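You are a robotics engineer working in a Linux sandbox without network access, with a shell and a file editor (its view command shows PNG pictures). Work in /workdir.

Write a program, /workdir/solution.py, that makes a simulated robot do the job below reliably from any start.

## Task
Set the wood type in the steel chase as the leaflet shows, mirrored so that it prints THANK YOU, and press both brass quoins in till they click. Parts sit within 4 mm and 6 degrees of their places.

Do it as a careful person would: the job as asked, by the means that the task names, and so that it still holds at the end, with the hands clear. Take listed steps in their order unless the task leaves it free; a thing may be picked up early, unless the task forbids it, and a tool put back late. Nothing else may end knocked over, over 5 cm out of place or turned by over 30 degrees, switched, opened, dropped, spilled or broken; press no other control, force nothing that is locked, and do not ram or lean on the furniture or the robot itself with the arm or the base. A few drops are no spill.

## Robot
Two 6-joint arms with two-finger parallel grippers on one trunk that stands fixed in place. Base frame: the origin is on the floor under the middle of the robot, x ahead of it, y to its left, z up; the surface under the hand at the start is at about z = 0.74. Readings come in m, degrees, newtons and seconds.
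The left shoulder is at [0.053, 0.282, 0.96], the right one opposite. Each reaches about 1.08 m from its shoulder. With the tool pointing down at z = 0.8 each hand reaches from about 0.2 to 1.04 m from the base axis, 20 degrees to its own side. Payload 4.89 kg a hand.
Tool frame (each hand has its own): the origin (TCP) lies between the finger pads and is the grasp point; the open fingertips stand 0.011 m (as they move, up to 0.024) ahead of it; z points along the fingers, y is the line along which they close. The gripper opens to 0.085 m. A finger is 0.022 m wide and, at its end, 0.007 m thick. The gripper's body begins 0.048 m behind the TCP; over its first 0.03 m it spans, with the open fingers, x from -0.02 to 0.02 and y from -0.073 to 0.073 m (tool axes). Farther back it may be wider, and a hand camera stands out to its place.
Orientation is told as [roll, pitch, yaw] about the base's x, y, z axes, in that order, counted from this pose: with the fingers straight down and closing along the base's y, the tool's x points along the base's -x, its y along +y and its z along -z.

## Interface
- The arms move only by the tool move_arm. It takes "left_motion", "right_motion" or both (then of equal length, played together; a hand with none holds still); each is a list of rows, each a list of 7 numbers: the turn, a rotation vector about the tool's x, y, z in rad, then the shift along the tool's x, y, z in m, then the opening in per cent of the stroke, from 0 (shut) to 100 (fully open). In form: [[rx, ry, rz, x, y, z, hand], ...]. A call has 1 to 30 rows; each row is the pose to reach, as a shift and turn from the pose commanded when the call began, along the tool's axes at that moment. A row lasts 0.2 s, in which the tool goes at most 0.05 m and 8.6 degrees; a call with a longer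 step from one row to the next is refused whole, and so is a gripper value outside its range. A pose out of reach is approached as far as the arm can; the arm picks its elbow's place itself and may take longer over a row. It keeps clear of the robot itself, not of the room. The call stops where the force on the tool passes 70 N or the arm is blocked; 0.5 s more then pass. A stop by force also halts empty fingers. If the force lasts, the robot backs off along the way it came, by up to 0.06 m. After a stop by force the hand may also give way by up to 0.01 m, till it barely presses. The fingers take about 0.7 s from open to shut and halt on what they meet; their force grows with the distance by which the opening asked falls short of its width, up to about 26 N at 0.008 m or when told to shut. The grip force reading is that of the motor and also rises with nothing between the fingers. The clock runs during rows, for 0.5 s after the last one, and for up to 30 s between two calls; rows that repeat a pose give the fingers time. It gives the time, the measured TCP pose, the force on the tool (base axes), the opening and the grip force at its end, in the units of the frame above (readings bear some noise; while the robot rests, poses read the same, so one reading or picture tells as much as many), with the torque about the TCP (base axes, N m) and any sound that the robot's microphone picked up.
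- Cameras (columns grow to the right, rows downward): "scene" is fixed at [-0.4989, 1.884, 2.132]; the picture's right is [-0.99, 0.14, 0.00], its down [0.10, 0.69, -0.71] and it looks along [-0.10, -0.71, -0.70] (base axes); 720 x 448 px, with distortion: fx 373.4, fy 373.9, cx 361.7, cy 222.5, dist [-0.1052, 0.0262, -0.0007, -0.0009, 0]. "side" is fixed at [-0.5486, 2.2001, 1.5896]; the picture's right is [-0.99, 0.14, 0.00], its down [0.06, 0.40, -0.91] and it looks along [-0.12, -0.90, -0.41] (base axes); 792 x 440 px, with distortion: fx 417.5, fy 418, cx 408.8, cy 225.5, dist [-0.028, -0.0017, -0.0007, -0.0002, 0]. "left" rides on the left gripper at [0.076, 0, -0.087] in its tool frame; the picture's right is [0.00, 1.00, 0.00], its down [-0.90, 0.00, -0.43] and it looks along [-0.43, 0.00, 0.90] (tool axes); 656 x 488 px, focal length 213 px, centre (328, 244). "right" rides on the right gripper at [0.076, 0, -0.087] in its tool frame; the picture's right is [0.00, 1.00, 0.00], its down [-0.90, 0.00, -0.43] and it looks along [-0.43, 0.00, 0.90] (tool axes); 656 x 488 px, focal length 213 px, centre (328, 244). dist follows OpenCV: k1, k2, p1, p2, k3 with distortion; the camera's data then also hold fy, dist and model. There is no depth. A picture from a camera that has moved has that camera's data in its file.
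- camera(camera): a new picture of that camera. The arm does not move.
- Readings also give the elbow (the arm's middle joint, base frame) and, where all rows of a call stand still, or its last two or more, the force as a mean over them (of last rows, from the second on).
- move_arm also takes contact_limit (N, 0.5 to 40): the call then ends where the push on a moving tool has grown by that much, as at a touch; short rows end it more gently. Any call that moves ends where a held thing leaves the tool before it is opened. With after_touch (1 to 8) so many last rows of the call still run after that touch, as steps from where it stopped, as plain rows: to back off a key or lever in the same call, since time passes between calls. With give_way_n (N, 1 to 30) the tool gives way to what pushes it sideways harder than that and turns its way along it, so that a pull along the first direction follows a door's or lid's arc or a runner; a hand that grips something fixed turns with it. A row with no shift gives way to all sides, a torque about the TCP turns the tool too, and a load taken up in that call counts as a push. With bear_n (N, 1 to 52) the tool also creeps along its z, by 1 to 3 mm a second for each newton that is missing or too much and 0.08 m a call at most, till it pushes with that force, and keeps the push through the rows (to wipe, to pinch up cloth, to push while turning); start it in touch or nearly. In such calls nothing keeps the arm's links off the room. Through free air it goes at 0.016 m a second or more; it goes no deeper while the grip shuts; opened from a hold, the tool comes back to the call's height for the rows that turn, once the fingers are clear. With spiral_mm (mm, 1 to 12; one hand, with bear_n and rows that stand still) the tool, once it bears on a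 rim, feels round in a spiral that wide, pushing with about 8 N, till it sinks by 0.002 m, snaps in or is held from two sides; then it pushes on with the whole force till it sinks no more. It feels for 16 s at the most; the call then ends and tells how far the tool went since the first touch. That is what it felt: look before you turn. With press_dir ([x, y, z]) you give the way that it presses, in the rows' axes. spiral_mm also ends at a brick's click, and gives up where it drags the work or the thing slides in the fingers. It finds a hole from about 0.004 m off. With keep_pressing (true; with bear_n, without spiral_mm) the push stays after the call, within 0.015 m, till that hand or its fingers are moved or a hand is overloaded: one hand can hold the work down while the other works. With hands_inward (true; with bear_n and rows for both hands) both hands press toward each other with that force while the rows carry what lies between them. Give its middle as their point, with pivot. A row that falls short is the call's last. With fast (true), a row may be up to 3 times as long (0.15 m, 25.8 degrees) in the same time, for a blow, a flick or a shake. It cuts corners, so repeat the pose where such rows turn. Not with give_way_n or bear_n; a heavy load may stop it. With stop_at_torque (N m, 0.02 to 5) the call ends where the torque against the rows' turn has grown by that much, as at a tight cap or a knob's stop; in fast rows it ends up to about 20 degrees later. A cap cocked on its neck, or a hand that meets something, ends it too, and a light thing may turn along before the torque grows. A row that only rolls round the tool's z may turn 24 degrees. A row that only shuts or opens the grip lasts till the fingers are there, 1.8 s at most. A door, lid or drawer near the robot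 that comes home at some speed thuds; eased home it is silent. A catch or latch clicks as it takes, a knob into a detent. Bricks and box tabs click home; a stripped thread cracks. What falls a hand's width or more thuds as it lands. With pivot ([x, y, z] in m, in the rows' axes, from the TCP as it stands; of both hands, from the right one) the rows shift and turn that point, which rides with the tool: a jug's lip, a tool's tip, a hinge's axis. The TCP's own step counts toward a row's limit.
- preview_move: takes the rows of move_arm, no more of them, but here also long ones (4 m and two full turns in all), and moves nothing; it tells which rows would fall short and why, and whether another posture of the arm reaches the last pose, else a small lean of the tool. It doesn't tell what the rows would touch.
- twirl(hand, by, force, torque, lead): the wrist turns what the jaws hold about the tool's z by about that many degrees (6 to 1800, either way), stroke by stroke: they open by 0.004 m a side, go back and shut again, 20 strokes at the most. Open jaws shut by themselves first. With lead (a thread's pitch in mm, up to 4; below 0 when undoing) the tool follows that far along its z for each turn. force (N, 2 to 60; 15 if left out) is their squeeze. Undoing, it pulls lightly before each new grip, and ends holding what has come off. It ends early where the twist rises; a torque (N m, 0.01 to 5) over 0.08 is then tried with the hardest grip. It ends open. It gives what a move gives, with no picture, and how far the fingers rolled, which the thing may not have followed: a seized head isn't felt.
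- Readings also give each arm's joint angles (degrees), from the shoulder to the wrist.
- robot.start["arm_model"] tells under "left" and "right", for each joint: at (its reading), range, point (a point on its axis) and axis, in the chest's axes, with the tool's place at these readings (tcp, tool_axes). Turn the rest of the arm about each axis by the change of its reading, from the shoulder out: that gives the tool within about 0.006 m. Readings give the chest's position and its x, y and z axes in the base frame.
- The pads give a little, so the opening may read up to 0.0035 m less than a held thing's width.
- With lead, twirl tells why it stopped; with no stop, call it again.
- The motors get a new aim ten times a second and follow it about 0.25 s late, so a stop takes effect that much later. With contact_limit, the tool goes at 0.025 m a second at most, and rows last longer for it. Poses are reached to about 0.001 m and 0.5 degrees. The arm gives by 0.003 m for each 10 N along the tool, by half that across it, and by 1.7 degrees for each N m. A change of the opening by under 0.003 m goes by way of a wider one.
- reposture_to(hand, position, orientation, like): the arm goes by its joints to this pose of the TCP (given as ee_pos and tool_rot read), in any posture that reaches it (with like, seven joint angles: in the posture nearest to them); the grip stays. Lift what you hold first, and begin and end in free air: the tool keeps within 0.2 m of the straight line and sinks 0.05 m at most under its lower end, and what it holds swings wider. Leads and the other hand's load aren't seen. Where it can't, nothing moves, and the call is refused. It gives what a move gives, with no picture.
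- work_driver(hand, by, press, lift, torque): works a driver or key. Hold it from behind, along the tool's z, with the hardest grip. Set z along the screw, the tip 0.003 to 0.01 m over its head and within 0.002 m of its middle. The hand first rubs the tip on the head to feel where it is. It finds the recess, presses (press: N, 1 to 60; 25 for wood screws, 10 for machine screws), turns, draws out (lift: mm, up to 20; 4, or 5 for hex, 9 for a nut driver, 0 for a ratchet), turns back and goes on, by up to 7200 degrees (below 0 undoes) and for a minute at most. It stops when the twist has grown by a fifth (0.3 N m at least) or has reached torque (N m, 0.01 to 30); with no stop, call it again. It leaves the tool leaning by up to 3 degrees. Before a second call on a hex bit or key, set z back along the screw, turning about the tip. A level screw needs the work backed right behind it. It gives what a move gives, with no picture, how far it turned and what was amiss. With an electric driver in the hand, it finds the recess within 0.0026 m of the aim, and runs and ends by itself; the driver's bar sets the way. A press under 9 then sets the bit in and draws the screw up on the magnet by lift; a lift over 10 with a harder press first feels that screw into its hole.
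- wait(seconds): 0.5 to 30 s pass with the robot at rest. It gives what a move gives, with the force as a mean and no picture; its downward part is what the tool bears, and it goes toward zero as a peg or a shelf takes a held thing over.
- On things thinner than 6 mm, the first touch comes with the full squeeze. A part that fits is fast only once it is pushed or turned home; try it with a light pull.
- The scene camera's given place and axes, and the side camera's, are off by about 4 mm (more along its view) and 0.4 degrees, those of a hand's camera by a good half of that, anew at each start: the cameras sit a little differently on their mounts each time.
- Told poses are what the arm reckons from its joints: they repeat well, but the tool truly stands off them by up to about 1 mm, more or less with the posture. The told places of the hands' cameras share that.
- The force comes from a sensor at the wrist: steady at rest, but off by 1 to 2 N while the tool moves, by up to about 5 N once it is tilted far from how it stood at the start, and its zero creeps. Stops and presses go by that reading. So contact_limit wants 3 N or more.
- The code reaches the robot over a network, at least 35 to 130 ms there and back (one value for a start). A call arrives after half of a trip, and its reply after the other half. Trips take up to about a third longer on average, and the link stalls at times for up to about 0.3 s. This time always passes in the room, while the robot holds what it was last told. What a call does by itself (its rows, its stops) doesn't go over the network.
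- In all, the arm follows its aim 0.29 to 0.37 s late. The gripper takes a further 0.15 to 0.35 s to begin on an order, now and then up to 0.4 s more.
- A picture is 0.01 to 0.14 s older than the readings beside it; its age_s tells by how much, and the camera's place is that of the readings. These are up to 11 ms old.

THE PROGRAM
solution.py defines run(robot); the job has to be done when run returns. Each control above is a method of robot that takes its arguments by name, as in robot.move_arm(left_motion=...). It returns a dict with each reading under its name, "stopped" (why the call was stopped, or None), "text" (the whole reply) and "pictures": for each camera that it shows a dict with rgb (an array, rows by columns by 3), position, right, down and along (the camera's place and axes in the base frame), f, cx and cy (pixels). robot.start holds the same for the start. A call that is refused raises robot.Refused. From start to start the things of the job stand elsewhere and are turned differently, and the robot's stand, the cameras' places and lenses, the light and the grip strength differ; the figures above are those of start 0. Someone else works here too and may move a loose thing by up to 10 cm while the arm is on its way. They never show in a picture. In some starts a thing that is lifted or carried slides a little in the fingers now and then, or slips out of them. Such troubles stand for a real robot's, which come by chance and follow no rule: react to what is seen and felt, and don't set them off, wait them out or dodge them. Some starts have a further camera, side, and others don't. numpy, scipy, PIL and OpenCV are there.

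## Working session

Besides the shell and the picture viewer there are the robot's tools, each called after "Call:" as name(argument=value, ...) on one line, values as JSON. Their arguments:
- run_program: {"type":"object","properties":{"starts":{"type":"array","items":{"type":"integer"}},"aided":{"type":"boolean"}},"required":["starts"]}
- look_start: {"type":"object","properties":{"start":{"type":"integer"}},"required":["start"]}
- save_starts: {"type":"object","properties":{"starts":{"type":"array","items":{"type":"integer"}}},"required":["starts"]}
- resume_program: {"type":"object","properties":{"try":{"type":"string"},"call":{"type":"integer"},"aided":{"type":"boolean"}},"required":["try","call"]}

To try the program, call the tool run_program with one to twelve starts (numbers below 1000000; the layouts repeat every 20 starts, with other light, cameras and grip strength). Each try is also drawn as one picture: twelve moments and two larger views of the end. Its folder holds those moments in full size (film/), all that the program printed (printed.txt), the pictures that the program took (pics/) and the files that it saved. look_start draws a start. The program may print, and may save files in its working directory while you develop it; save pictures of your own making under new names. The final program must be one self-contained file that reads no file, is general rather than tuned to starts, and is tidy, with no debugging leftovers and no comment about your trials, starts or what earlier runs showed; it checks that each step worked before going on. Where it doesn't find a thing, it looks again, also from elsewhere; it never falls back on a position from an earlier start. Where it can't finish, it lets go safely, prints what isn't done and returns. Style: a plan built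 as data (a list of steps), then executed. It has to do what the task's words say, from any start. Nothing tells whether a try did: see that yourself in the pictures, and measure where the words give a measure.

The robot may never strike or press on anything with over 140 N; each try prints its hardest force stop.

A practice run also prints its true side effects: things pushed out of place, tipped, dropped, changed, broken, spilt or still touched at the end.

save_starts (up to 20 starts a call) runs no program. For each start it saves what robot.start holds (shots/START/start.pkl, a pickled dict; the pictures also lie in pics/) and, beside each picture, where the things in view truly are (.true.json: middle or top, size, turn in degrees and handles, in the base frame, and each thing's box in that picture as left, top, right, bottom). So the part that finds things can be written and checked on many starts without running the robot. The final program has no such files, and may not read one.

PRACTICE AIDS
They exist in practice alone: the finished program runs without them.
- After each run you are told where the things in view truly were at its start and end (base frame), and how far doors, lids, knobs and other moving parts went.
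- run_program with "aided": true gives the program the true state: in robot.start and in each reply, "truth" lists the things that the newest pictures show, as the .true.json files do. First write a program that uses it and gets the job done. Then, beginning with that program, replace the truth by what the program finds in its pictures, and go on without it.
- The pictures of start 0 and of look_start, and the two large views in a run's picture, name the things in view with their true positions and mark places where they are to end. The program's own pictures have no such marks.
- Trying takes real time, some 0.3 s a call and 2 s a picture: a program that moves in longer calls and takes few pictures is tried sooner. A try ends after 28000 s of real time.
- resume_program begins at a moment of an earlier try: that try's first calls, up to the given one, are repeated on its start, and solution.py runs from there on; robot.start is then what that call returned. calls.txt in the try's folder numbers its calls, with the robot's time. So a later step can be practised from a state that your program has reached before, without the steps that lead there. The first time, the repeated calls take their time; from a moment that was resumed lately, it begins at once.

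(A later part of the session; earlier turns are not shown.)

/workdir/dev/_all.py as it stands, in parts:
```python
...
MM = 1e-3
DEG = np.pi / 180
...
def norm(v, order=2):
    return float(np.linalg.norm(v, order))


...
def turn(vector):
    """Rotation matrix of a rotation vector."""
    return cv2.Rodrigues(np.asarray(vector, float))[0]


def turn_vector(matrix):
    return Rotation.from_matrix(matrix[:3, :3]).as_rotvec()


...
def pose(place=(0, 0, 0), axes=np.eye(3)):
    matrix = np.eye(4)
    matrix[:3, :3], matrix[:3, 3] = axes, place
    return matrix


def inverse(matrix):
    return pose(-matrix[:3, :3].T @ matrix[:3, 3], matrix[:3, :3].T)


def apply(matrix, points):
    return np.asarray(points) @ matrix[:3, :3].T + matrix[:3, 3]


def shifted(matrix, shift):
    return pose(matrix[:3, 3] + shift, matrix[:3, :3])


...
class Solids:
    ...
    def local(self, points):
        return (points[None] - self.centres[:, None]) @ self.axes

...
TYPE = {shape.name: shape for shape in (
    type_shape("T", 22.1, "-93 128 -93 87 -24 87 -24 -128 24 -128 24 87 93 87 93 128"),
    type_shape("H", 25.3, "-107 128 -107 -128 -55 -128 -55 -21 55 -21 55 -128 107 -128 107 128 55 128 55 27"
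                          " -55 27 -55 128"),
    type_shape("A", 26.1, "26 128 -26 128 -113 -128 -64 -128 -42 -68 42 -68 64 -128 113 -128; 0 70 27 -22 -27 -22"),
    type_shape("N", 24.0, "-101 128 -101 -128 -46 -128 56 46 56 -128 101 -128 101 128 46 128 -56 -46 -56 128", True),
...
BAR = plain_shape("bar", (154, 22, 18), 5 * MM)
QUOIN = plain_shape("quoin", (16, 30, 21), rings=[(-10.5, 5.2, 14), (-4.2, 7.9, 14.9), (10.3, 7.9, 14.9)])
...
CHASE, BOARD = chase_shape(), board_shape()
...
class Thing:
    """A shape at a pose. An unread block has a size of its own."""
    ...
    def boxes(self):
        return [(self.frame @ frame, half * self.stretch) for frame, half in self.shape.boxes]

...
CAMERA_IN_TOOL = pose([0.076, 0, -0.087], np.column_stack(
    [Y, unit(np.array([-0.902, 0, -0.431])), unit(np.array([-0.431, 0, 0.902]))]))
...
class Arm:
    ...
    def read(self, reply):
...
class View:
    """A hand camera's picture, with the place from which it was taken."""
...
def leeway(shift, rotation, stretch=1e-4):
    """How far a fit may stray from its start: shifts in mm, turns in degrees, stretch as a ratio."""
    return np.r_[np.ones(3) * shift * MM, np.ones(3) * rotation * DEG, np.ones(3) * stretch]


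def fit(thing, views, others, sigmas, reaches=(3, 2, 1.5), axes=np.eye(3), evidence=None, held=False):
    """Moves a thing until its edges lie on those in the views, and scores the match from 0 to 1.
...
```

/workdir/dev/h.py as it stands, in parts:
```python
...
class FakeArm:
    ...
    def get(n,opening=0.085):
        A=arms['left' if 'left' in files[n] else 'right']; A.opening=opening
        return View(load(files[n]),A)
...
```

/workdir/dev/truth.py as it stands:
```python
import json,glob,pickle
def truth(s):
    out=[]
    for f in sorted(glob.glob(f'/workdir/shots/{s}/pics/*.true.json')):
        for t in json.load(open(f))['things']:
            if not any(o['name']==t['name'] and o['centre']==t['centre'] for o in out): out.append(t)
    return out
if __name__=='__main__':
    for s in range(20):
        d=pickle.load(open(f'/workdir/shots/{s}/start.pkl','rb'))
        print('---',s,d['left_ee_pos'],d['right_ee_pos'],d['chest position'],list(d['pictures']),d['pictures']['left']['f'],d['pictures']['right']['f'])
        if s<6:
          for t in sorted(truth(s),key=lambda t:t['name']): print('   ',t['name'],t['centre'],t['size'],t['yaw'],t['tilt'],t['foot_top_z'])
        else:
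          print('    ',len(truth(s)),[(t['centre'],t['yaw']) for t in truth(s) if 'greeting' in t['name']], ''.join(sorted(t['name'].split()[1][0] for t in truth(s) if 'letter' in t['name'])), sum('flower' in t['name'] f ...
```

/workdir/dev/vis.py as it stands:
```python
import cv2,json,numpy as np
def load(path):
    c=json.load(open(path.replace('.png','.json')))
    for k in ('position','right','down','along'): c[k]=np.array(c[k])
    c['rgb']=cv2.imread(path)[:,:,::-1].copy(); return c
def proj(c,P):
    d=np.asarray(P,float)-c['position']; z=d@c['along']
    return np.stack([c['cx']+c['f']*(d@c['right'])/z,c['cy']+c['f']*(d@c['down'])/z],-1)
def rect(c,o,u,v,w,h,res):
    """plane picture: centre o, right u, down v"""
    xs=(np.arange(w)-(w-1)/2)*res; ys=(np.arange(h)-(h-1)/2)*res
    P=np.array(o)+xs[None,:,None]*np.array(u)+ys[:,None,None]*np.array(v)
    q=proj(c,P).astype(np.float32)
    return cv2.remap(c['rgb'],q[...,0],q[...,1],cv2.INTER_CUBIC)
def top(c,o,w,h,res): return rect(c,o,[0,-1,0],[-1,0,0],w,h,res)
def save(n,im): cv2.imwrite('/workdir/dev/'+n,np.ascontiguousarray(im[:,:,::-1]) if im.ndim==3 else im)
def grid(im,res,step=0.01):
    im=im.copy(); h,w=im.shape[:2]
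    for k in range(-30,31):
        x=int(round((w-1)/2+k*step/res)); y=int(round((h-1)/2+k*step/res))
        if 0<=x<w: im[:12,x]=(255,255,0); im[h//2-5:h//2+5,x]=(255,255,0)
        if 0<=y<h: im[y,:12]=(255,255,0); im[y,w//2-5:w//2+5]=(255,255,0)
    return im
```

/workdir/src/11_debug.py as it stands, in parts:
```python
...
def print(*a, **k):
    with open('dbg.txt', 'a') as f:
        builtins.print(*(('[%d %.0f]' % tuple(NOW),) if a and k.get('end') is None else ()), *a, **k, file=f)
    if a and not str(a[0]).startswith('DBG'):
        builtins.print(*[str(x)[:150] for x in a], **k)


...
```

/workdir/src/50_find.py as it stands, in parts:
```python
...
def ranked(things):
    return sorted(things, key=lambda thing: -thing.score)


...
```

Call:
run_program(starts=[32,37,33,30,24,35,36,39], aided=true)

```text
start 32: the program ran to its end; ended at 633 s after 595 calls; force stops 0; side effects: none; picture: runs/019_start32/film.png
truly, at the start (base frame, m): spacing bar middle [0.697, 0.005, 0.758], turned -87.0 degrees; letter t block middle [0.63, 0.089, 0.761], turned 163.0 degrees; letter h block middle [0.453, -0.153, 0.761], turned 101.0 degrees; letter a block middle [0.391, 0.185, 0.752], turned -140.0 degrees; letter n block middle [0.71, 0.24, 0.761], turned -16.0 degrees; letter k block middle [0.669, 0.157, 0.761], turned 19.0 degrees; flower type block middle [0.367, 0.031, 0.752], turned -46.0 degrees; letter y block middle [0.521, 0.318, 0.752], turned 73.0 degrees; letter o block middle [0.531, 0.117, 0.761], turned 10.0 degrees; letter u block middle [0.548, -0.206, 0.761], turned -82.0 degrees; flower type block middle [0.521, -0.28, 0.761], turned 90.0 degrees; brass quoin middle [0.454, 0.317, 0.75], turned -75.0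 degrees; brass quoin middle [0.703, -0.119, 0.759], turned -146.0 degrees; letter l block middle [0.579, 0.225, 0.761], turned -85.0 degrees; letter e block middle [0.659, -0.225, 0.761], turned 86.0 degrees; greeting work board middle [0.599, 0.0, 0.755], turned -90.0 degrees
truly, at the end (base frame, m): spacing bar middle [0.54, 0.0, 0.763], turned 90.0 degrees; letter t block middle [0.566, -0.058, 0.766], turned -90.0 degrees; letter h block middle [0.566, -0.035, 0.766], turned -90.0 degrees; letter a block middle [0.567, -0.009, 0.766], turned -90.0 degrees; letter n block middle [0.567, 0.017, 0.766], turned -90.0 degrees; letter k block middle [0.567, 0.04, 0.766], turned -90.0 degrees; flower type block middle [0.513, -0.059, 0.766], turned -90.0 degrees; letter y block middle [0.513, -0.035, 0.766], turned -90.0 degrees; letter o block middle [0.513, -0.008, 0.766], turned 90.0 degrees; letter u block middle [0.514, 0.018, 0.766], turned -90.0 degrees; flower type block middle [0.514, 0.041, 0.766], turned 90.0 degrees; brass quoin middle [0.514, 0.061, 0.765], turned 90.0 degrees; brass quoin middle [0.567, 0.06, 0.765], turned -90.0 degrees; letter l block middle [0.579, 0.225, 0.761], turned -85.0 degrees; letter e block middle [0.659, -0.225, 0.761], turned 86.0 degrees
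THANK YOU is set and both quoins have clicked.

start 37: the program ran to its end; ended at 915 s after 780 calls; force stops 0; side effects: none; picture: runs/019_start37/film.png
truly, at the start (base frame, m): spacing bar middle [0.429, 0.23, 0.756], turned 24.0 degrees; letter t block middle [0.53, -0.146, 0.761], turned 126.0 degrees; letter h block middle [0.619, -0.315, 0.757], turned 39.0 degrees; letter a block middle [0.724, 0.187, 0.761], turned 86.0 degrees; letter n block middle [0.637, 0.172, 0.761], turned 173.0 degrees; letter k block middle [0.358, 0.135, 0.752], turned 171.0 degrees; flower type block middle [0.434, -0.201, 0.756], turned 102.0 degrees; letter y block middle [0.474, 0.314, 0.757], turned 134.0 degrees; letter o block middle [0.354, -0.04, 0.752], turned 129.0 degrees; letter u block middle [0.645, -0.079, 0.761], turned -168.0 degrees; flower type block middle [0.428, -0.058, 0.75], turned -13.0 degrees; brass quoin middle [0.425, -0.108, 0.748], turned 172.0 degrees; brass quoin middle [0.631, 0.091, 0.759], turned -162.0 degrees; letter l block middle [0.579, 0.225, 0.761], turned -85.0 degrees; letter e block middle [0.659, -0.225, 0.761], turned 86.0 degrees; steel chase middle [0.539, 0.0, 0.756], turned -90.0 degrees
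truly, at the end (base frame, m): spacing bar middle [0.539, -0.002, 0.763], turned -90.0 degrees; letter t block middle [0.566, -0.06, 0.766], turned -90.0 degrees; letter h block middle [0.566, -0.035, 0.766], turned -90.0 degrees; letter a block middle [0.566, -0.01, 0.766], turned -90.0 degrees; letter n block middle [0.566, 0.015, 0.766], turned 90.0 degrees; letter k block middle [0.566, 0.039, 0.766], turned -90.0 degrees; flower type block middle [0.513, -0.061, 0.766], turned -90.0 degrees; letter y block middle [0.512, -0.037, 0.766], turned -90.0 degrees; letter o block middle [0.512, -0.01, 0.766], turned 90.0 degrees; letter u block middle [0.512, 0.017, 0.766], turned -90.0 degrees; flower type block middle [0.512, 0.039, 0.766], turned 90.0 degrees; brass quoin middle [0.512, 0.059, 0.764], turned -89.0 degrees; brass quoin middle [0.565, 0.059, 0.765], turned -89.0 degrees; letter l block middle [0.579, 0.225, 0.761], turned -85.0 degrees; letter e block middle [0.659, -0.225, 0.761], turned 86.0 degrees
Setback at 'set the K': the part slipped out of the fingers
Setback at 'set the flower': the part slipped out of the fingers
THANK YOU is set and both quoins have clicked.

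start 33: the program ran to its end; ended at 901 s after 827 calls; force stops 0; side effects: none; picture: runs/019_start33/film.png
truly, at the start (base frame, m): spacing bar middle [0.697, 0.055, 0.758], turned -87.0 degrees; letter t block middle [0.523, -0.126, 0.761], turned -83.0 degrees; letter h block middle [0.475, -0.276, 0.752], turned 21.0 degrees; letter a block middle [0.65, 0.162, 0.761], turned -21.0 degrees; letter n block middle [0.576, 0.379, 0.752], turned -57.0 degrees; letter k block middle [0.575, 0.232, 0.761], turned 100.0 degrees; flower type block middle [0.379, 0.124, 0.752], turned 165.0 degrees; letter y block middle [0.689, 0.305, 0.761], turned 72.0 degrees; letter o block middle [0.424, 0.136, 0.752], turned 72.0 degrees; letter u block middle [0.349, -0.05, 0.752], turned 95.0 degrees; flower type block middle [0.7, -0.072, 0.761], turned -56.0 degrees; brass quoin middle [0.425, 0.19, 0.748], turned -152.0 degrees; brass quoin middle [0.59, -0.168, 0.759], turned 90.0 degrees; letter l block middle [0.579, 0.275, 0.761], turned -85.0 degrees; letter e block middle [0.659, -0.175, 0.761], turned 86.0 degrees; steel chase middle [0.539, 0.05, 0.756], turned -90.0 degrees
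truly, at the end (base frame, m): spacing bar middle [0.539, 0.048, 0.763], turned 90.0 degrees; letter t block middle [0.566, -0.01, 0.766], turned -90.0 degrees; letter h block middle [0.566, 0.014, 0.766], turned -90.0 degrees; letter a block middle [0.565, 0.04, 0.766], turned -90.0 degrees; letter n block middle [0.565, 0.065, 0.766], turned 90.0 degrees; letter k block middle [0.565, 0.089, 0.766], turned -90.0 degrees; flower type block middle [0.513, -0.011, 0.766], turned 90.0 degrees; letter y block middle [0.513, 0.013, 0.766], turned -90.0 degrees; letter o block middle [0.513, 0.04, 0.766], turned -90.0 degrees; letter u block middle [0.512, 0.067, 0.766], turned -90.0 degrees; flower type block middle [0.512, 0.09, 0.766], turned 90.0 degrees; brass quoin middle [0.512, 0.109, 0.765], turned -90.0 degrees; brass quoin middle [0.565, 0.109, 0.765], turned -90.0 degrees; letter l block middle [0.579, 0.275, 0.761], turned -85.0 degrees; letter e block middle [0.659, -0.175, 0.761], turned 86.0 degrees
Setback at 'set the O': the part slipped out of the fingers
Setback at 'set the flower': the fingers find no room at the flower
Setback at 'set the flower': the fingers find no room at the flower
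Setback at 'set the flower': the fingers find no room at the flower
Setback at 'set the flower': the flower is not where it was
THANK YOU is set and both quoins have clicked.

start 30: the program ran to its end; ended at 675 s after 661 calls; force stops 0; side effects: none; picture: runs/019_start30/film.png
truly, at the start (base frame, m): spacing bar middle [0.687, -0.021, 0.758], turned 92.0 degrees; letter t block middle [0.549, -0.373, 0.761], turned 79.0 degrees; letter h block middle [0.435, -0.32, 0.757], turned -108.0 degrees; letter a block middle [0.514, 0.134, 0.761], turned -177.0 degrees; letter n block middle [0.427, 0.208, 0.752], turned -127.0 degrees; letter k block middle [0.58, 0.061, 0.761], turned -86.0 degrees; flower type block middle [0.687, -0.172, 0.761], turned -64.0 degrees; letter y block middle [0.72, 0.111, 0.761], turned 2.0 degrees; letter o block middle [0.634, -0.049, 0.761], turned 40.0 degrees; letter u block middle [0.634, -0.104, 0.761], turned 29.0 degrees; flower type block middle [0.514, -0.321, 0.761], turned 83.0 degrees; brass quoin middle [0.401, 0.043, 0.75], turned -22.0 degrees; brass quoin middle [0.428, -0.215, 0.75], turned -66.0 degrees; letter e block middle [0.659, -0.325, 0.761], turned 86.0 degrees; letter l block middle [0.579, 0.125, 0.761], turned -85.0 degrees; greeting work board middle [0.599, -0.1, 0.755], turned -90.0 degrees
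truly, at the end (base frame, m): spacing bar middle [0.539, -0.1, 0.763], turned -90.0 degrees; letter t block middle [0.565, -0.158, 0.766], turned -90.0 degrees; letter h block middle [0.566, -0.134, 0.766], turned -90.0 degrees; letter a block middle [0.565, -0.108, 0.766], turned -90.0 degrees; letter n block middle [0.565, -0.083, 0.766], turned -90.0 degrees; letter k block middle [0.565, -0.059, 0.766], turned -90.0 degrees; flower type block middle [0.513, -0.059, 0.766], turned 90.0 degrees; letter y block middle [0.513, -0.135, 0.766], turned -90.0 degrees; letter o block middle [0.513, -0.108, 0.766], turned -90.0 degrees; letter u block middle [0.512, -0.082, 0.766], turned -90.0 degrees; flower type block middle [0.513, -0.159, 0.766], turned 90.0 degrees; brass quoin middle [0.565, -0.039, 0.765], turned -90.0 degrees; brass quoin middle [0.513, -0.039, 0.764], turned 91.0 degrees; letter l block middle [0.579, 0.125, 0.761], turned -85.0 degrees; letter e block middle [0.659, -0.325, 0.761], turned 86.0 degrees
Setback at 'set the H': something is in the way at the H
Setback at 'set the flower': the fingers did not close on the flower as they should
THANK YOU is set and both quoins have clicked.

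start 24: the program ran to its end; ended at 727 s after 654 calls; force stops 0; side effects: none; picture: runs/019_start24/film.png
truly, at the start (base frame, m): spacing bar middle [0.697, 0.005, 0.758], turned -87.0 degrees; letter t block middle [0.451, -0.203, 0.761], turned 3.0 degrees; letter h block middle [0.621, -0.338, 0.752], turned 41.0 degrees; letter a block middle [0.628, -0.01, 0.761], turned 95.0 degrees; letter n block middle [0.725, -0.099, 0.761], turned -96.0 degrees; letter k block middle [0.706, 0.187, 0.761], turned 177.0 degrees; flower type block middle [0.384, -0.259, 0.752], turned 36.0 degrees; letter y block middle [0.583, 0.276, 0.761], turned -142.0 degrees; letter o block middle [0.43, 0.056, 0.752], turned 12.0 degrees; letter u block middle [0.612, -0.285, 0.761], turned 0.0 degrees; flower type block middle [0.718, -0.156, 0.761], turned 49.0 degrees; brass quoin middle [0.56, -0.267, 0.759], turned -57.0 degrees; brass quoin middle [0.654, -0.175, 0.759], turned -81.0 degrees; steel chase middle [0.539, 0.0, 0.756], turned -90.0 degrees; letter l block middle [0.579, 0.225, 0.761], turned -85.0 degrees; greeting work board middle [0.599, 0.0, 0.755], turned -90.0 degrees
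truly, at the end (base frame, m): spacing bar middle [0.539, 0.0, 0.763], turned 90.0 degrees; letter t block middle [0.566, -0.058, 0.766], turned -90.0 degrees; letter h block middle [0.566, -0.034, 0.766], turned -90.0 degrees; letter a block middle [0.566, -0.008, 0.766], turned -90.0 degrees; letter n block middle [0.566, 0.017, 0.766], turned -90.0 degrees; letter k block middle [0.566, 0.041, 0.766], turned -90.0 degrees; flower type block middle [0.513, -0.059, 0.766], turned 89.0 degrees; letter y block middle [0.513, -0.035, 0.766], turned -90.0 degrees; letter o block middle [0.513, -0.007, 0.766], turned 90.0 degrees; letter u block middle [0.513, 0.019, 0.766], turned -90.0 degrees; flower type block middle [0.513, 0.042, 0.766], turned 90.0 degrees; brass quoin middle [0.565, 0.061, 0.765], turned 90.0 degrees; brass quoin middle [0.512, 0.061, 0.765], turned 90.0 degrees; letter l block middle [0.579, 0.225, 0.761], turned -85.0 degrees; letter e block middle [0.659, -0.225, 0.761], turned 86.0 degrees
THANK YOU is set and both quoins have clicked.

start 35: the program ran to its end; ended at 898 s after 768 calls; force stops 0; side effects: none; picture: runs/019_start35/film.png
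truly, at the start (base frame, m): spacing bar middle [0.697, 0.005, 0.758], turned -87.0 degrees; letter t block middle [0.713, -0.1, 0.761], turned -109.0 degrees; letter h block middle [0.34, -0.126, 0.752], turned 159.0 degrees; letter a block middle [0.36, 0.063, 0.752], turned 97.0 degrees; letter n block middle [0.386, -0.035, 0.752], turned -42.0 degrees; letter k block middle [0.649, 0.251, 0.761], turned 144.0 degrees; flower type block middle [0.461, -0.314, 0.756], turned 21.0 degrees; letter y block middle [0.584, 0.18, 0.761], turned -31.0 degrees; letter o block middle [0.517, 0.182, 0.761], turned -76.0 degrees; letter u block middle [0.492, -0.204, 0.761], turned 101.0 degrees; flower type block middle [0.642, -0.073, 0.761], turned -21.0 degrees; brass quoin middle [0.588, 0.279, 0.759], turned 66.0 degrees; brass quoin middle [0.641, -0.283, 0.759], turned 87.0 degrees; steel chase middle [0.539, 0.0, 0.756], turned -90.0 degrees; letter l block middle [0.579, 0.225, 0.761], turned -85.0 degrees; greeting work board middle [0.599, 0.0, 0.755], turned -90.0 degrees
truly, at the end (base frame, m): spacing bar middle [0.539, 0.0, 0.763], turned 90.0 degrees; letter t block middle [0.566, -0.058, 0.766], turned -90.0 degrees; letter h block middle [0.566, -0.034, 0.766], turned -90.0 degrees; letter a block middle [0.566, -0.009, 0.766], turned -90.0 degrees; letter n block middle [0.566, 0.017, 0.766], turned 90.0 degrees; letter k block middle [0.566, 0.04, 0.766], turned -90.0 degrees; flower type block middle [0.513, -0.059, 0.766], turned 90.0 degrees; letter y block middle [0.513, -0.035, 0.766], turned -90.0 degrees; letter o block middle [0.513, -0.008, 0.766], turned 90.0 degrees; letter u block middle [0.513, 0.018, 0.766], turned -90.0 degrees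; flower type block middle [0.513, 0.041, 0.766], turned 90.0 degrees; brass quoin middle [0.566, 0.061, 0.765], turned -90.0 degrees; brass quoin middle [0.513, 0.061, 0.765], turned 90.0 degrees; letter l block middle [0.579, 0.225, 0.761], turned -85.0 degrees; letter e block middle [0.659, -0.225, 0.761], turned 86.0 degrees
Setback at 'set the H': the H is not where it was
Setback at 'set the H': the H is not where it was
Setback at 'set the H': the H is not where it was
Setback at 'set the Y': the Y is not where it was
THANK YOU is set and both quoins have clicked.

start 36: the program ran to its end; ended at 700 s after 642 calls; force stops 0; side effects: none; picture: runs/019_start36/film.png
truly, at the start (base frame, m): spacing bar middle [0.697, 0.005, 0.758], turned -87.0 degrees; letter t block middle [0.649, -0.029, 0.761], turned 180.0 degrees; letter h block middle [0.594, -0.268, 0.761], turned -12.0 degrees; letter a block middle [0.616, -0.17, 0.761], turned 36.0 degrees; letter n block middle [0.61, 0.167, 0.761], turned -111.0 degrees; letter k block middle [0.682, 0.291, 0.761], turned -126.0 degrees; flower type block middle [0.568, -0.35, 0.752], turned -11.0 degrees; letter y block middle [0.439, 0.178, 0.757], turned -26.0 degrees; letter o block middle [0.662, -0.114, 0.761], turned -177.0 degrees; letter u block middle [0.388, -0.091, 0.752], turned 140.0 degrees; flower type block middle [0.713, -0.104, 0.761], turned -20.0 degrees; brass quoin middle [0.461, 0.264, 0.759], turned -126.0 degrees; brass quoin middle [0.377, -0.009, 0.75], turned -18.0 degrees; letter l block middle [0.579, 0.225, 0.761], turned -85.0 degrees; steel chase middle [0.539, 0.0, 0.756], turned -90.0 degrees; greeting work board middle [0.599, 0.0, 0.755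], turned -90.0 degrees
truly, at the end (base frame, m): spacing bar middle [0.54, 0.0, 0.763], turned 90.0 degrees; letter t block middle [0.566, -0.058, 0.766], turned -90.0 degrees; letter h block middle [0.566, -0.034, 0.766], turned 90.0 degrees; letter a block middle [0.566, -0.009, 0.766], turned -90.0 degrees; letter n block middle [0.566, 0.016, 0.766], turned -90.0 degrees; letter k block middle [0.566, 0.04, 0.766], turned -90.0 degrees; flower type block middle [0.513, -0.058, 0.766], turned -90.0 degrees; letter y block middle [0.513, -0.035, 0.766], turned -90.0 degrees; letter o block middle [0.513, -0.008, 0.766], turned 90.0 degrees; letter u block middle [0.513, 0.019, 0.766], turned -90.0 degrees; flower type block middle [0.513, 0.041, 0.766], turned -90.0 degrees; brass quoin middle [0.513, 0.061, 0.765], turned -90.0 degrees; brass quoin middle [0.566, 0.061, 0.765], turned -90.0 degrees; letter l block middle [0.579, 0.225, 0.761], turned -85.0 degrees; letter e block middle [0.659, -0.225, 0.761], turned 86.0 degrees
Setback at 'put in the far quoin': the part slipped out of the fingers
THANK YOU is set and both quoins have clicked.

start 39: the program ran to its end; ended at 834 s after 730 calls; force stops 0; side effects: none; picture: runs/019_start39/film.png
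truly, at the start (base frame, m): spacing bar middle [0.687, 0.04, 0.758], turned 100.0 degrees; letter t block middle [0.45, 0.099, 0.761], turned 5.0 degrees; letter h block middle [0.51, -0.192, 0.761], turned 79.0 degrees; letter a block middle [0.605, -0.144, 0.761], turned 79.0 degrees; letter n block middle [0.664, -0.103, 0.761], turned 54.0 degrees; letter k block middle [0.663, 0.2, 0.761], turned -108.0 degrees; flower type block middle [0.572, -0.282, 0.761], turned -10.0 degrees; letter y block middle [0.434, 0.222, 0.756], turned -111.0 degrees; letter o block middle [0.585, 0.284, 0.761], turned -129.0 degrees; letter u block middle [0.476, 0.155, 0.761], turned 123.0 degrees; flower type block middle [0.4, -0.185, 0.752], turned -41.0 degrees; brass quoin middle [0.724, 0.196, 0.759], turned 154.0 degrees; brass quoin middle [0.537, 0.264, 0.759], turned -85.0 degrees; letter l block middle [0.579, 0.225, 0.761], turned -85.0 degrees; letter e block middle [0.659, -0.225, 0.761], turned 86.0 degrees; steel chase middle [0.539, 0.0, 0.756], turned -90.0 degrees
truly, at the end (base frame, m): spacing bar middle [0.539, -0.002, 0.763], turned -90.0 degrees; letter t block middle [0.566, -0.059, 0.766], turned -90.0 degrees; letter h block middle [0.566, -0.035, 0.766], turned -90.0 degrees; letter a block middle [0.566, -0.01, 0.766], turned -90.0 degrees; letter n block middle [0.566, 0.015, 0.766], turned 90.0 degrees; letter k block middle [0.566, 0.039, 0.766], turned -90.0 degrees; flower type block middle [0.513, 0.04, 0.766], turned -90.0 degrees; letter y block middle [0.513, -0.037, 0.766], turned -90.0 degrees; letter o block middle [0.513, -0.009, 0.766], turned 90.0 degrees; letter u block middle [0.513, 0.017, 0.766], turned -89.0 degrees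; flower type block middle [0.513, -0.06, 0.766], turned 90.0 degrees; brass quoin middle [0.513, 0.059, 0.765], turned -90.0 degrees; brass quoin middle [0.565, 0.059, 0.765], turned 90.0 degrees; letter l block middle [0.579, 0.225, 0.761], turned -85.0 degrees; letter e block middle [0.659, -0.225, 0.761], turned 86.0 degrees
Setback at 'lay the spacing bar': the fingers met something at the bar
Setback at 'put in the far quoin': the part slipped out of the fingers
THANK YOU is set and both quoins have clicked.
```

```bash
cd /workdir; cat > dev/held.py <<'E'
exec(open('/workdir/dev/h.py').read())
def records(pat='019'):
    out=[]
    for f in sorted(glob.glob(f'/workdir/runs/{pat}_*/held.pkl')):
        with open(f,'rb') as fh:
            while True:
                try: r=pickle.load(fh)
                except EOFError: break
                r['run']=f.split('start')[1].split('/')[0]
                r['shape']={'bar':BAR,'quoin':QUOIN}.get(r['name']) or TYPE.get(r['name'])
                if r['shape'] is None: continue
                w=r['tool']@r['held']; c=apply(w,r['shape'].boxes[0][0][:3,3])
                t=min(r['truth'],key=lambda t:norm(np.array(t['centre'])-c))
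                r['err']=r['tool'][:3,:3].T@(np.array(t['centre'])-c)/MM; r['tilt']=t['tilt']; r['mytilt']=np.degrees(np.arccos(np.clip(w[2,2],-1,1)))
                r['t']=t
                out.append(r)
    return out
def view_of(r):
    A=FakeArm(r['side']); A.mount,A.lift,A.grey,A.opening=r['mount'],r['lift'],r['grey'],r['opening']
    return View(r['picture'],A)
E
cat > dev/t5.py <<'E'
exec(open('/workdir/dev/held.py').read())
R=records()
for tag in ('closed','held','release'):
    E=np.array([r['err'] for r in R if r['tag']==tag and r['mytilt']<10]); print(tag,len(E),np.median(E,0),np.percentile(np.abs(E),[50,90,97],axis=0).T.tolist().__repr__()[:0],np.percentile(np.abs(E),[50,90,97],axis=0).T.round(1).tolist())
prev=None
for r in R:
    if r['tag']=='closed': prev=r
    if r['tag']=='held':
        d=r['err']-prev['err']; last=r
        if np.abs(r['err']).max()>1.6 or r['tilt']>2: print(r['run'],r['call'],r['name'],r['side'],'closed',prev['err'].round(1),'held',r['err'].round(1),r['tilt'],round(r['mytilt']))
print()
for r in R:
    if r['tag']=='release' and r['mytilt']<30 and (np.abs(r['err']).max()>2 or abs(r['tilt']-r['mytilt'])>3): print('rel',r['run'],r['call'],r['name'],r['side'],r['err'].round(1),r['tilt'],round(r['mytilt']))
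E
python3 dev/t5.py
```

```text
closed 108 [ 0.03  0.06 -0.48]  [[0.5, 1.2, 1.7], [0.3, 0.6, 0.9], [0.5, 0.5, 0.7]]
held 104 [-0.03 -0.05  0.01]  [[0.5, 1.3, 1.5], [0.2, 0.5, 0.6], [0.3, 1.1, 2.3]]
release 121 [-0.19 -0.09 -0.03]  [[0.6, 1.9, 10.1], [0.4, 1.0, 4.4], [0.3, 1.6, 27.6]]
24 575 quoin right closed [-0.5  0.5  0.5] held [-0.4  0.4  1.9] 2 0
33 234 H right closed [-1.7  0.7 -0.5] held [-1.7  0.2  0.2] 0 0
33 265 A left closed [-0.3  0.4 -0.5] held [0.3 0.2 3. ] 1 0
33 402 flower left closed [ 0.6  0.1 -0.5] held [0.3 0.1 2.3] 0 0
33 532 U right closed [ 0.9 -0.  -0.5] held [1.  0.7 2.4] 0 0
35 423 N right closed [ 1.   0.3 -0.5] held [-0.4  0.4  1.8] 1 0
35 737 quoin right closed [-1.7  0.4  0.5] held [-1.7  0.2  0.1] 0 0
37 152 T right closed [ 1.4  0.  -0.5] held [ 1.5 -0.4  2.5] 1 0
37 399 flower right closed [1.2 0.  0.3] held [1.2 0.1 0.2] 4 0
39 291 N right closed [ 1.7  0.  -0.5] held [ 2.  -0.2 -0.5] 0 0

rel 33 273 A left [-2.6 -0.5  3.2] 1 0
rel 33 412 flower left [-2.2 -1.   2.2] 1 0
rel 33 465 O left [ 7.3 -3.  24.6] 0 0
rel 35 431 N right [-1.7  0.2  2.2] 1 0
rel 36 483 quoin right [-22.  -37.1  32. ] 0 0
rel 37 162 T right [-1.7  0.9  2.1] 0 0
rel 37 335 K left [-30.2  12.9  33.3] 0 0
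rel 37 377 K left [-0.7  0.4  2. ] 1 0
rel 37 410 flower right [-0.3  0.6  0.3] 4 0
rel 37 576 flower right [21.8  6.4 46.8] 0 0
rel 39 298 N right [ 2.3  0.3 -0. ] 0 0
rel 39 376 flower right [2.1 0.2 0. ] 0 0
rel 39 514 flower right [ 2.5 -0.5 -0.1] 0 0
rel 39 560 quoin left [-14.3 -30.4  35.2] 0 0
```

```bash
cd /workdir; cat > dev/t6.py <<'E'
exec(open('/workdir/dev/held.py').read())
R=[r for r in records() if r['tag']!='release']
def tb(t): return pose(t['centre'],turn(t['yaw']*DEG*Z)),np.array(t['size'])/2
def infit(r,v,sig,downs=(0,),reaches=(4,3,2,1.5),base=None):
    base=r['held'] if base is None else base
    f=ranked(fit(Thing(r['shape'],r['tool']@shifted(base,d*MM*Z)),[v],[],sig,reaches,r['tool'][:3,:3],held=True) for d in downs)[0]
    f.local=inverse(r['tool'])@f.frame
    return f
res={}; rows=[]
for r in R:
    if r['tag']=='closed': prev=r; continue
    v=view_of(r); ch=[t for t in r['truth'] if 'chase' in t['name']][0]
    others=[tb(t) for t in r['truth'] if 'block' in t['name'] or 'bar' in t['name'] or 'quoin' in t['name']]
    c=fit(Thing(CHASE,r['chase']),[v],others,leeway((3,3,0.2),(0.01,0.01,2)),(4,3,2,1.5))
    cerr=np.r_[(c.place-ch['centre'])[:2],0]
    def err(local): return r['tool'][:3,:3].T@(np.array(r['t']['centre'])-(apply(r['tool']@local,r['shape'].boxes[0][0][:3,3])-cerr))/MM
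    S=leeway((0.15,0.5,3),(0.05,0.1,0.1))
    e1=infit(r,v,S,(0,3))
    v0=view_of(prev); e0=infit(prev,v0,S,(0,))
    d=e1.local[:3,3]-e0.local[:3,3]
    old=infit(r,v,leeway((2,1,0.2),(0.1,0.2,0.2)))
    out={'nom':r['held'],'old':old.local,'z':e1.local,'diff':shifted(r['held'],np.r_[0,(e1.local-r['held'])[1,3],d[2]])}
    for k,l in out.items(): res.setdefault(k,[]).append(err(l))
    rows.append((r['run'],r['call'],r['name'],r['side'][0],err(r['held']).round(1),((e0.local-r['held'])[:3,3]/MM).round(1),round(e0.score,2),((e1.local-r['held'])[:3,3]/MM).round(1),round(e1.score,2)))
for k,E in res.items():
    E=np.array(E); print(k,'mean',E.mean(0).round(2),'rms',np.sqrt((E**2).mean(0)).round(2),'max',np.abs(E).max(0).round(1))
for row in rows:
    if np.abs(row[4]).max()>1.4 or abs(row[7][2])>1.4 or row[8]<0.5 or row[6]<.5: print(*row)
E
python3 dev/t6.py
```

```text
nom mean [0.19 0.05 0.14] rms [0.99 0.67 0.74] max [2.4 1.5 3. ]
old mean [0.08 0.02 0.14] rms [0.65 0.43 0.73] max [2.3 1.2 2.9]
z mean [ 0.2   0.02 -0.16] rms [0.96 0.43 1.35] max [2.4 1.2 3.3]
diff mean [ 0.19  0.02 -0.34] rms [0.99 0.43 1.35] max [2.4 1.2 3.7]
24 151 T r [ 1.6  0.5 -0.1] [-0.   0.2  0.8] 0.72 [0.  0.9 2.3] 0.67
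24 194 H r [ 1.8  1.2 -0.8] [ 0.  -0.2  0.4] 0.63 [0.1 0.5 2.3] 0.61
24 225 A r [ 1.1  0.6 -0.3] [-0.  -0.7  0.5] 0.65 [0.1 0.7 2.2] 0.64
24 457 U r [1.2 0.6 0.1] [-0.   0.7  0.6] 0.72 [0.  0.4 2. ] 0.7
24 575 quoin r [0.8 0.6 1.9] [-0.  -0.6  1.4] 0.78 [-0.   0.1  3.7] 0.76
24 625 quoin r [ 1.4  0.9 -0.4] [-0.  -0.6  1.2] 0.77 [-0.   0.4  2.9] 0.73
30 156 T r [-2.   0.3  0.6] [-0.   0.6 -0.3] 0.66 [-0.   0.6 -2.3] 0.51
30 435 O l [-1.2  0.  -0.6] [ 0.  -0.5 -0.8] 0.71 [-0.1  0.  -1.6] 0.72
30 468 U r [-1.1  0.4  0.1] [ 0.  -0.1  0.7] 0.73 [-0.1  0.  -1.8] 0.7
30 528 flower r [-1.8  0.1 -0.1] [-0.   0.9  0.4] 0.71 [-0.1 -0.  -2.2] 0.55
30 632 quoin r [-2.1  0.4  0.2] [-0.   0.6  0.5] 0.78 [-0.   0.1 -1.9] 0.71
33 265 A l [ 0.7 -0.3  3. ] [-0.   0.6 -1. ] 0.74 [0.  0.1 3.1] 0.58
33 402 flower l [0.7 0.3 2.3] [-0.   0.5 -0. ] 0.67 [0.  0.4 3.1] 0.7
33 532 U r [2.1 1.  2.4] [-0.  -0.2 -0.7] 0.6 [0.  0.6 5.1] 0.48
33 710 quoin r [2.4 0.6 0. ] [-0.   0.1  0.7] 0.74 [0.  0.6 3.3] 0.72
35 363 H r [ 1.5 -0.1 -0.3] [-0.  -0.7 -0.4] 0.61 [0.1 0.4 1.4] 0.67
35 423 N r [0.8 0.6 1.8] [-0.  -0.7 -1.7] 0.56 [0.1 0.3 3.8] 0.56
35 454 K l [ 2.  -0.4 -0.3] [ 0.  -0.4 -0.4] 0.6 [0.  0.  0.1] 0.61
35 540 Y l [0.9 0.6 1.4] [-0.   0.1 -0.5] 0.83 [ 0.  -0.1  1.5] 0.76
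35 571 O l [1.4 0.8 1.2] [ 0.  -0.4 -0.8] 0.76 [0.1 0.1 3.2] 0.66
35 601 U r [2.  0.9 0. ] [-0.   0.1 -1. ] 0.74 [0.  0.3 2.1] 0.58
35 630 flower r [1.8 0.2 0. ] [-0.  -0.7 -0.3] 0.73 [0.  0.2 1.8] 0.65
35 686 quoin l [2.1 0.1 0.1] [-0.   0.2  0.8] 0.78 [ 0.  -0.4  2.1] 0.73
36 154 T r [ 1.6 -0.7 -0. ] [-0.  -0.2 -0.1] 0.72 [-0.  -0.2  1.4] 0.79
36 405 U r [ 1.4 -0.5 -0. ] [-0.   0.5 -0. ] 0.65 [ 0.  -0.6  1.9] 0.76
37 125 bar l [ 0.1 -0.4  1.6] [ 0.  -0.3  0.3] 0.9 [-0.  -0.7  0.2] 0.9
37 152 T r [ 1.1 -0.6  2.5] [0.  0.6 0.7] 0.74 [ 0.1 -0.4  4.7] 0.6
37 279 A l [ 0.2 -1.5  0.6] [-0.   0.1 -1.6] 0.76 [-0.  -0.7 -0.8] 0.71
37 307 N l [-0.2 -1.3 -0.3] [ 0.  -0.3 -2.1] 0.64 [ 0.  -0.5 -3.2] 0.61
37 399 flower r [ 1.1 -0.4  0.2] [-0.   1.   0.4] 0.55 [ 0.  -0.6  2. ] 0.58
37 463 O r [-0.5 -1.5 -0.4] [-0.  -0.1 -0.3] 0.67 [-0.  -0.8 -0.5] 0.73
37 497 U r [-0.9  1.5  1.5] [0.  0.7 0.7] 0.71 [-0.   0.9  0.8] 0.58
37 749 quoin r [ 1.4 -0.4  0.3] [-0.  -0.1  0.1] 0.73 [ 0.  -0.1  2.8] 0.67
39 228 H r [-1.4 -0.1  0. ] [-0.   0.5 -0.4] 0.68 [-0.   0.1 -2.5] 0.59
39 260 A r [-2.  -0.2 -0.4] [-0.   0.6 -0.5] 0.6 [-0.1  0.  -2.3] 0.53
39 291 N r [ 0.  -0.2 -0.5] [-0.   0.5 -1.2] 0.49 [ 0.   0.1 -1.3] 0.54
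39 367 flower r [-1.4 -0.   0.5] [-0.1  1.  -1.1] 0.6 [-0.   0.1 -1.5] 0.56
39 445 O l [-1.5  0.5 -0. ] [-0.1  0.  -0.6] 0.71 [-0.1 -0.  -1.4] 0.67
39 505 flower r [-0.7  0.5  0.2] [-0.  -0.6 -0.3] 0.72 [-0.1  0.1 -1.5] 0.6
```

```bash
cd /workdir; cat > dev/t7.py <<'E'
exec(open('/workdir/dev/held.py').read())
R=records()
for tag in ('closed','held','release'):
  for side in ('left','right'):
    D=[]
    for r in R:
        if r['tag']!=tag or r['side']!=side: continue
        v=view_of(r); l=inverse(r['tool'])@shifted(v.told,r['lift']*Z)
        D.append(np.r_[(l[:3,3]-CAMERA_IN_TOOL[:3,3])/MM,turn_vector(l@inverse(CAMERA_IN_TOOL))/DEG])
    D=np.array(D); print(tag,side,D.mean(0).round(2),D.std(0).round(2))
print(R[0]['picture'].keys())
for run in sorted({r['run'] for r in R}):
  for side in ('left','right'):
    rr=[r for r in R if r['run']==run and r['side']==side]
    E=np.array([r['err'] for r in rr if r['tag']=='closed' and r['mytilt']<10]); H=np.array([r['err'] for r in rr if r['tag']=='held'])
    print(run,side,'mount',(rr[0]['mount'][:3,3]/MM).round(1),(turn_vector(rr[0]['mount'])/DEG).round(2),'closed x',E[:,0].round(1),'held x',H[:,0].round(1))
E
python3 dev/t7.py
```

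```text
closed left [-0.36  0.07  0.3   0.    0.06  0.01] [0.37 0.34 0.18 0.05 0.05 0.05]
closed right [-0.26 -0.06  0.86  0.01  0.06  0.01] [0.81 0.68 0.24 0.05 0.05 0.04]
held left [-0.16 -0.08  0.35 -0.01  0.02  0.01] [0.43 0.31 0.16 0.05 0.06 0.05]
held right [ 0.04 -0.04  0.84 -0.02  0.04  0.01] [0.73 0.69 0.19 0.04 0.06 0.05]
release left [-0.19 -0.02  0.35 -0.    0.03  0.01] [0.42 0.35 0.16 0.04 0.06 0.06]
release right [-0.04 -0.08  0.81  0.    0.03  0.01] [0.77 0.71 0.28 0.04 0.05 0.05]
dict_keys(['position', 'right', 'down', 'along', 'f', 'cx', 'cy', 'age_s', 'rgb'])
24 left mount [ 0.5 -1.2 -4.2] [-0.02  0.2   0.09] closed x [ 1.   0.2 -0.3 -0. ] held x [-0.2  0.  -0.4 -0.4]
24 right mount [-1.1  0.9 -1. ] [ 0.07  0.16 -0.21] closed x [ 1.   1.2  1.3 -0.5 -1.4 -1.1  1.  -0.2 -1.2 -0.5  0.5] held x [ 0.7  1.   0.1 -0.7 -1.4  0.5 -1.3 -0.4  0.3]
30 left mount [ 1.4 -1.2 -1.9] [-0.18  0.15 -0.28] closed x [-0.3  0.   0.1 -0.1 -0.4 -0.7 -0.8] held x [-0.5 -0.3  0.3  0.1  0.  -1.  -0.9]
30 right mount [1.1 1.3 2. ] [ 0.08  0.01 -0.2 ] closed x [-0.7  1.7  0.9 -0.3 -0.5 -1.5] held x [-1.2  1.   0.8 -0.3 -1.  -1.5]
32 left mount [0.2 0.7 0.9] [-0.09  0.11  0.21] closed x [-0.2  0.2 -0.1  0.2  0.3  0.6  1.  -0.4  0.1] held x [ 0.3 -0.2  0.4  0.5  0.7  0.6  1.1 -0.2  0.2]
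32 right mount [ 0.8 -0.4 -0.5] [-0.19 -0.02  0.03] closed x [ 0.8 -0.2 -0.3 -1.6] held x [ 0.6  0.4 -0.2 -1.4]
33 left mount [ 2.7 -0.4 -1.7] [-0.1   0.11  0.09] closed x [ 0.5 -0.3 -0.4  0.5  0.6  0.6  0.9 -0.3 -1.1] held x [ 0.   0.3 -0.5  0.6  0.3  0.5 -0.8 -0.8]
33 right mount [3.  1.6 3.2] [-0.05 -0.36  0.27] closed x [-1.2 -1.7  0.9  0.3  0.8] held x [-1.1 -1.7  1.  -0.7  0.7]
35 left mount [ 0.3 -0.5 -1. ] [ 0.08 -0.31 -0.1 ] closed x [ 0.5 -0.1  0.4  0.6  0.6  1.1] held x [0.5 1.  1.4 0.4 1.  1.4]
35 right mount [0.3 3.2 3.8] [ 0.04 -0.36  0.07] closed x [ 0.  -1.3  1.1  1.   0.7  0.5 -1.7] held x [-0.9  0.3 -0.4 -0.4  1.   0.3 -1.7]
36 left mount [-1.7  0.5  0.5] [0.01 0.21 0.04] closed x [-0.1 -0.2  0.2 -0.8 -1. ] held x [-0.4  0.3  0.1 -0.8  0.   0.1]
36 right mount [ 1.6  1.2 -0.8] [0.02 0.04 0.07] closed x [ 0.9  0.9 -0.5 -0.2 -0.3  0.8 -0.   0.2] held x [ 1.   1.  -0.3 -0.5 -0.5  1.1 -0.9]
37 left mount [ 1.4  2.2 -2.2] [-0.31  0.17 -0.04] closed x [-0.3 -0.9  0.5 -0.8  0.4 -0.4  0.6] held x [-0.4 -0.1 -0.7 -0.6 -0.2  0. ]
37 right mount [ 1.  -0.8 -5.5] [-0.05 -0.33 -0.13] closed x [ 1.4 -0.4 -0.1  0.5 -0.5  1. ] held x [ 1.5 -0.3  1.2 -0.2 -0.5 -0.4  0.9]
39 left mount [1.1 3.  7.2] [ 0.33 -0.05 -0.28] closed x [ 1.   0.5 -0.3  0.4  0.6  0.4  0.8  0.   0.5] held x [-0.6 -0.5 -0.4  0.7 -1.5 -1.1 -0.6 -1. ]
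39 right mount [ 2.4 -1.7  5. ] [-0.03  0.12  0.02] closed x [-1.1 -1.1  1.7 -0.1 -0.2] held x [ 0.3 -0.2  2.   0.4  1.2]
```

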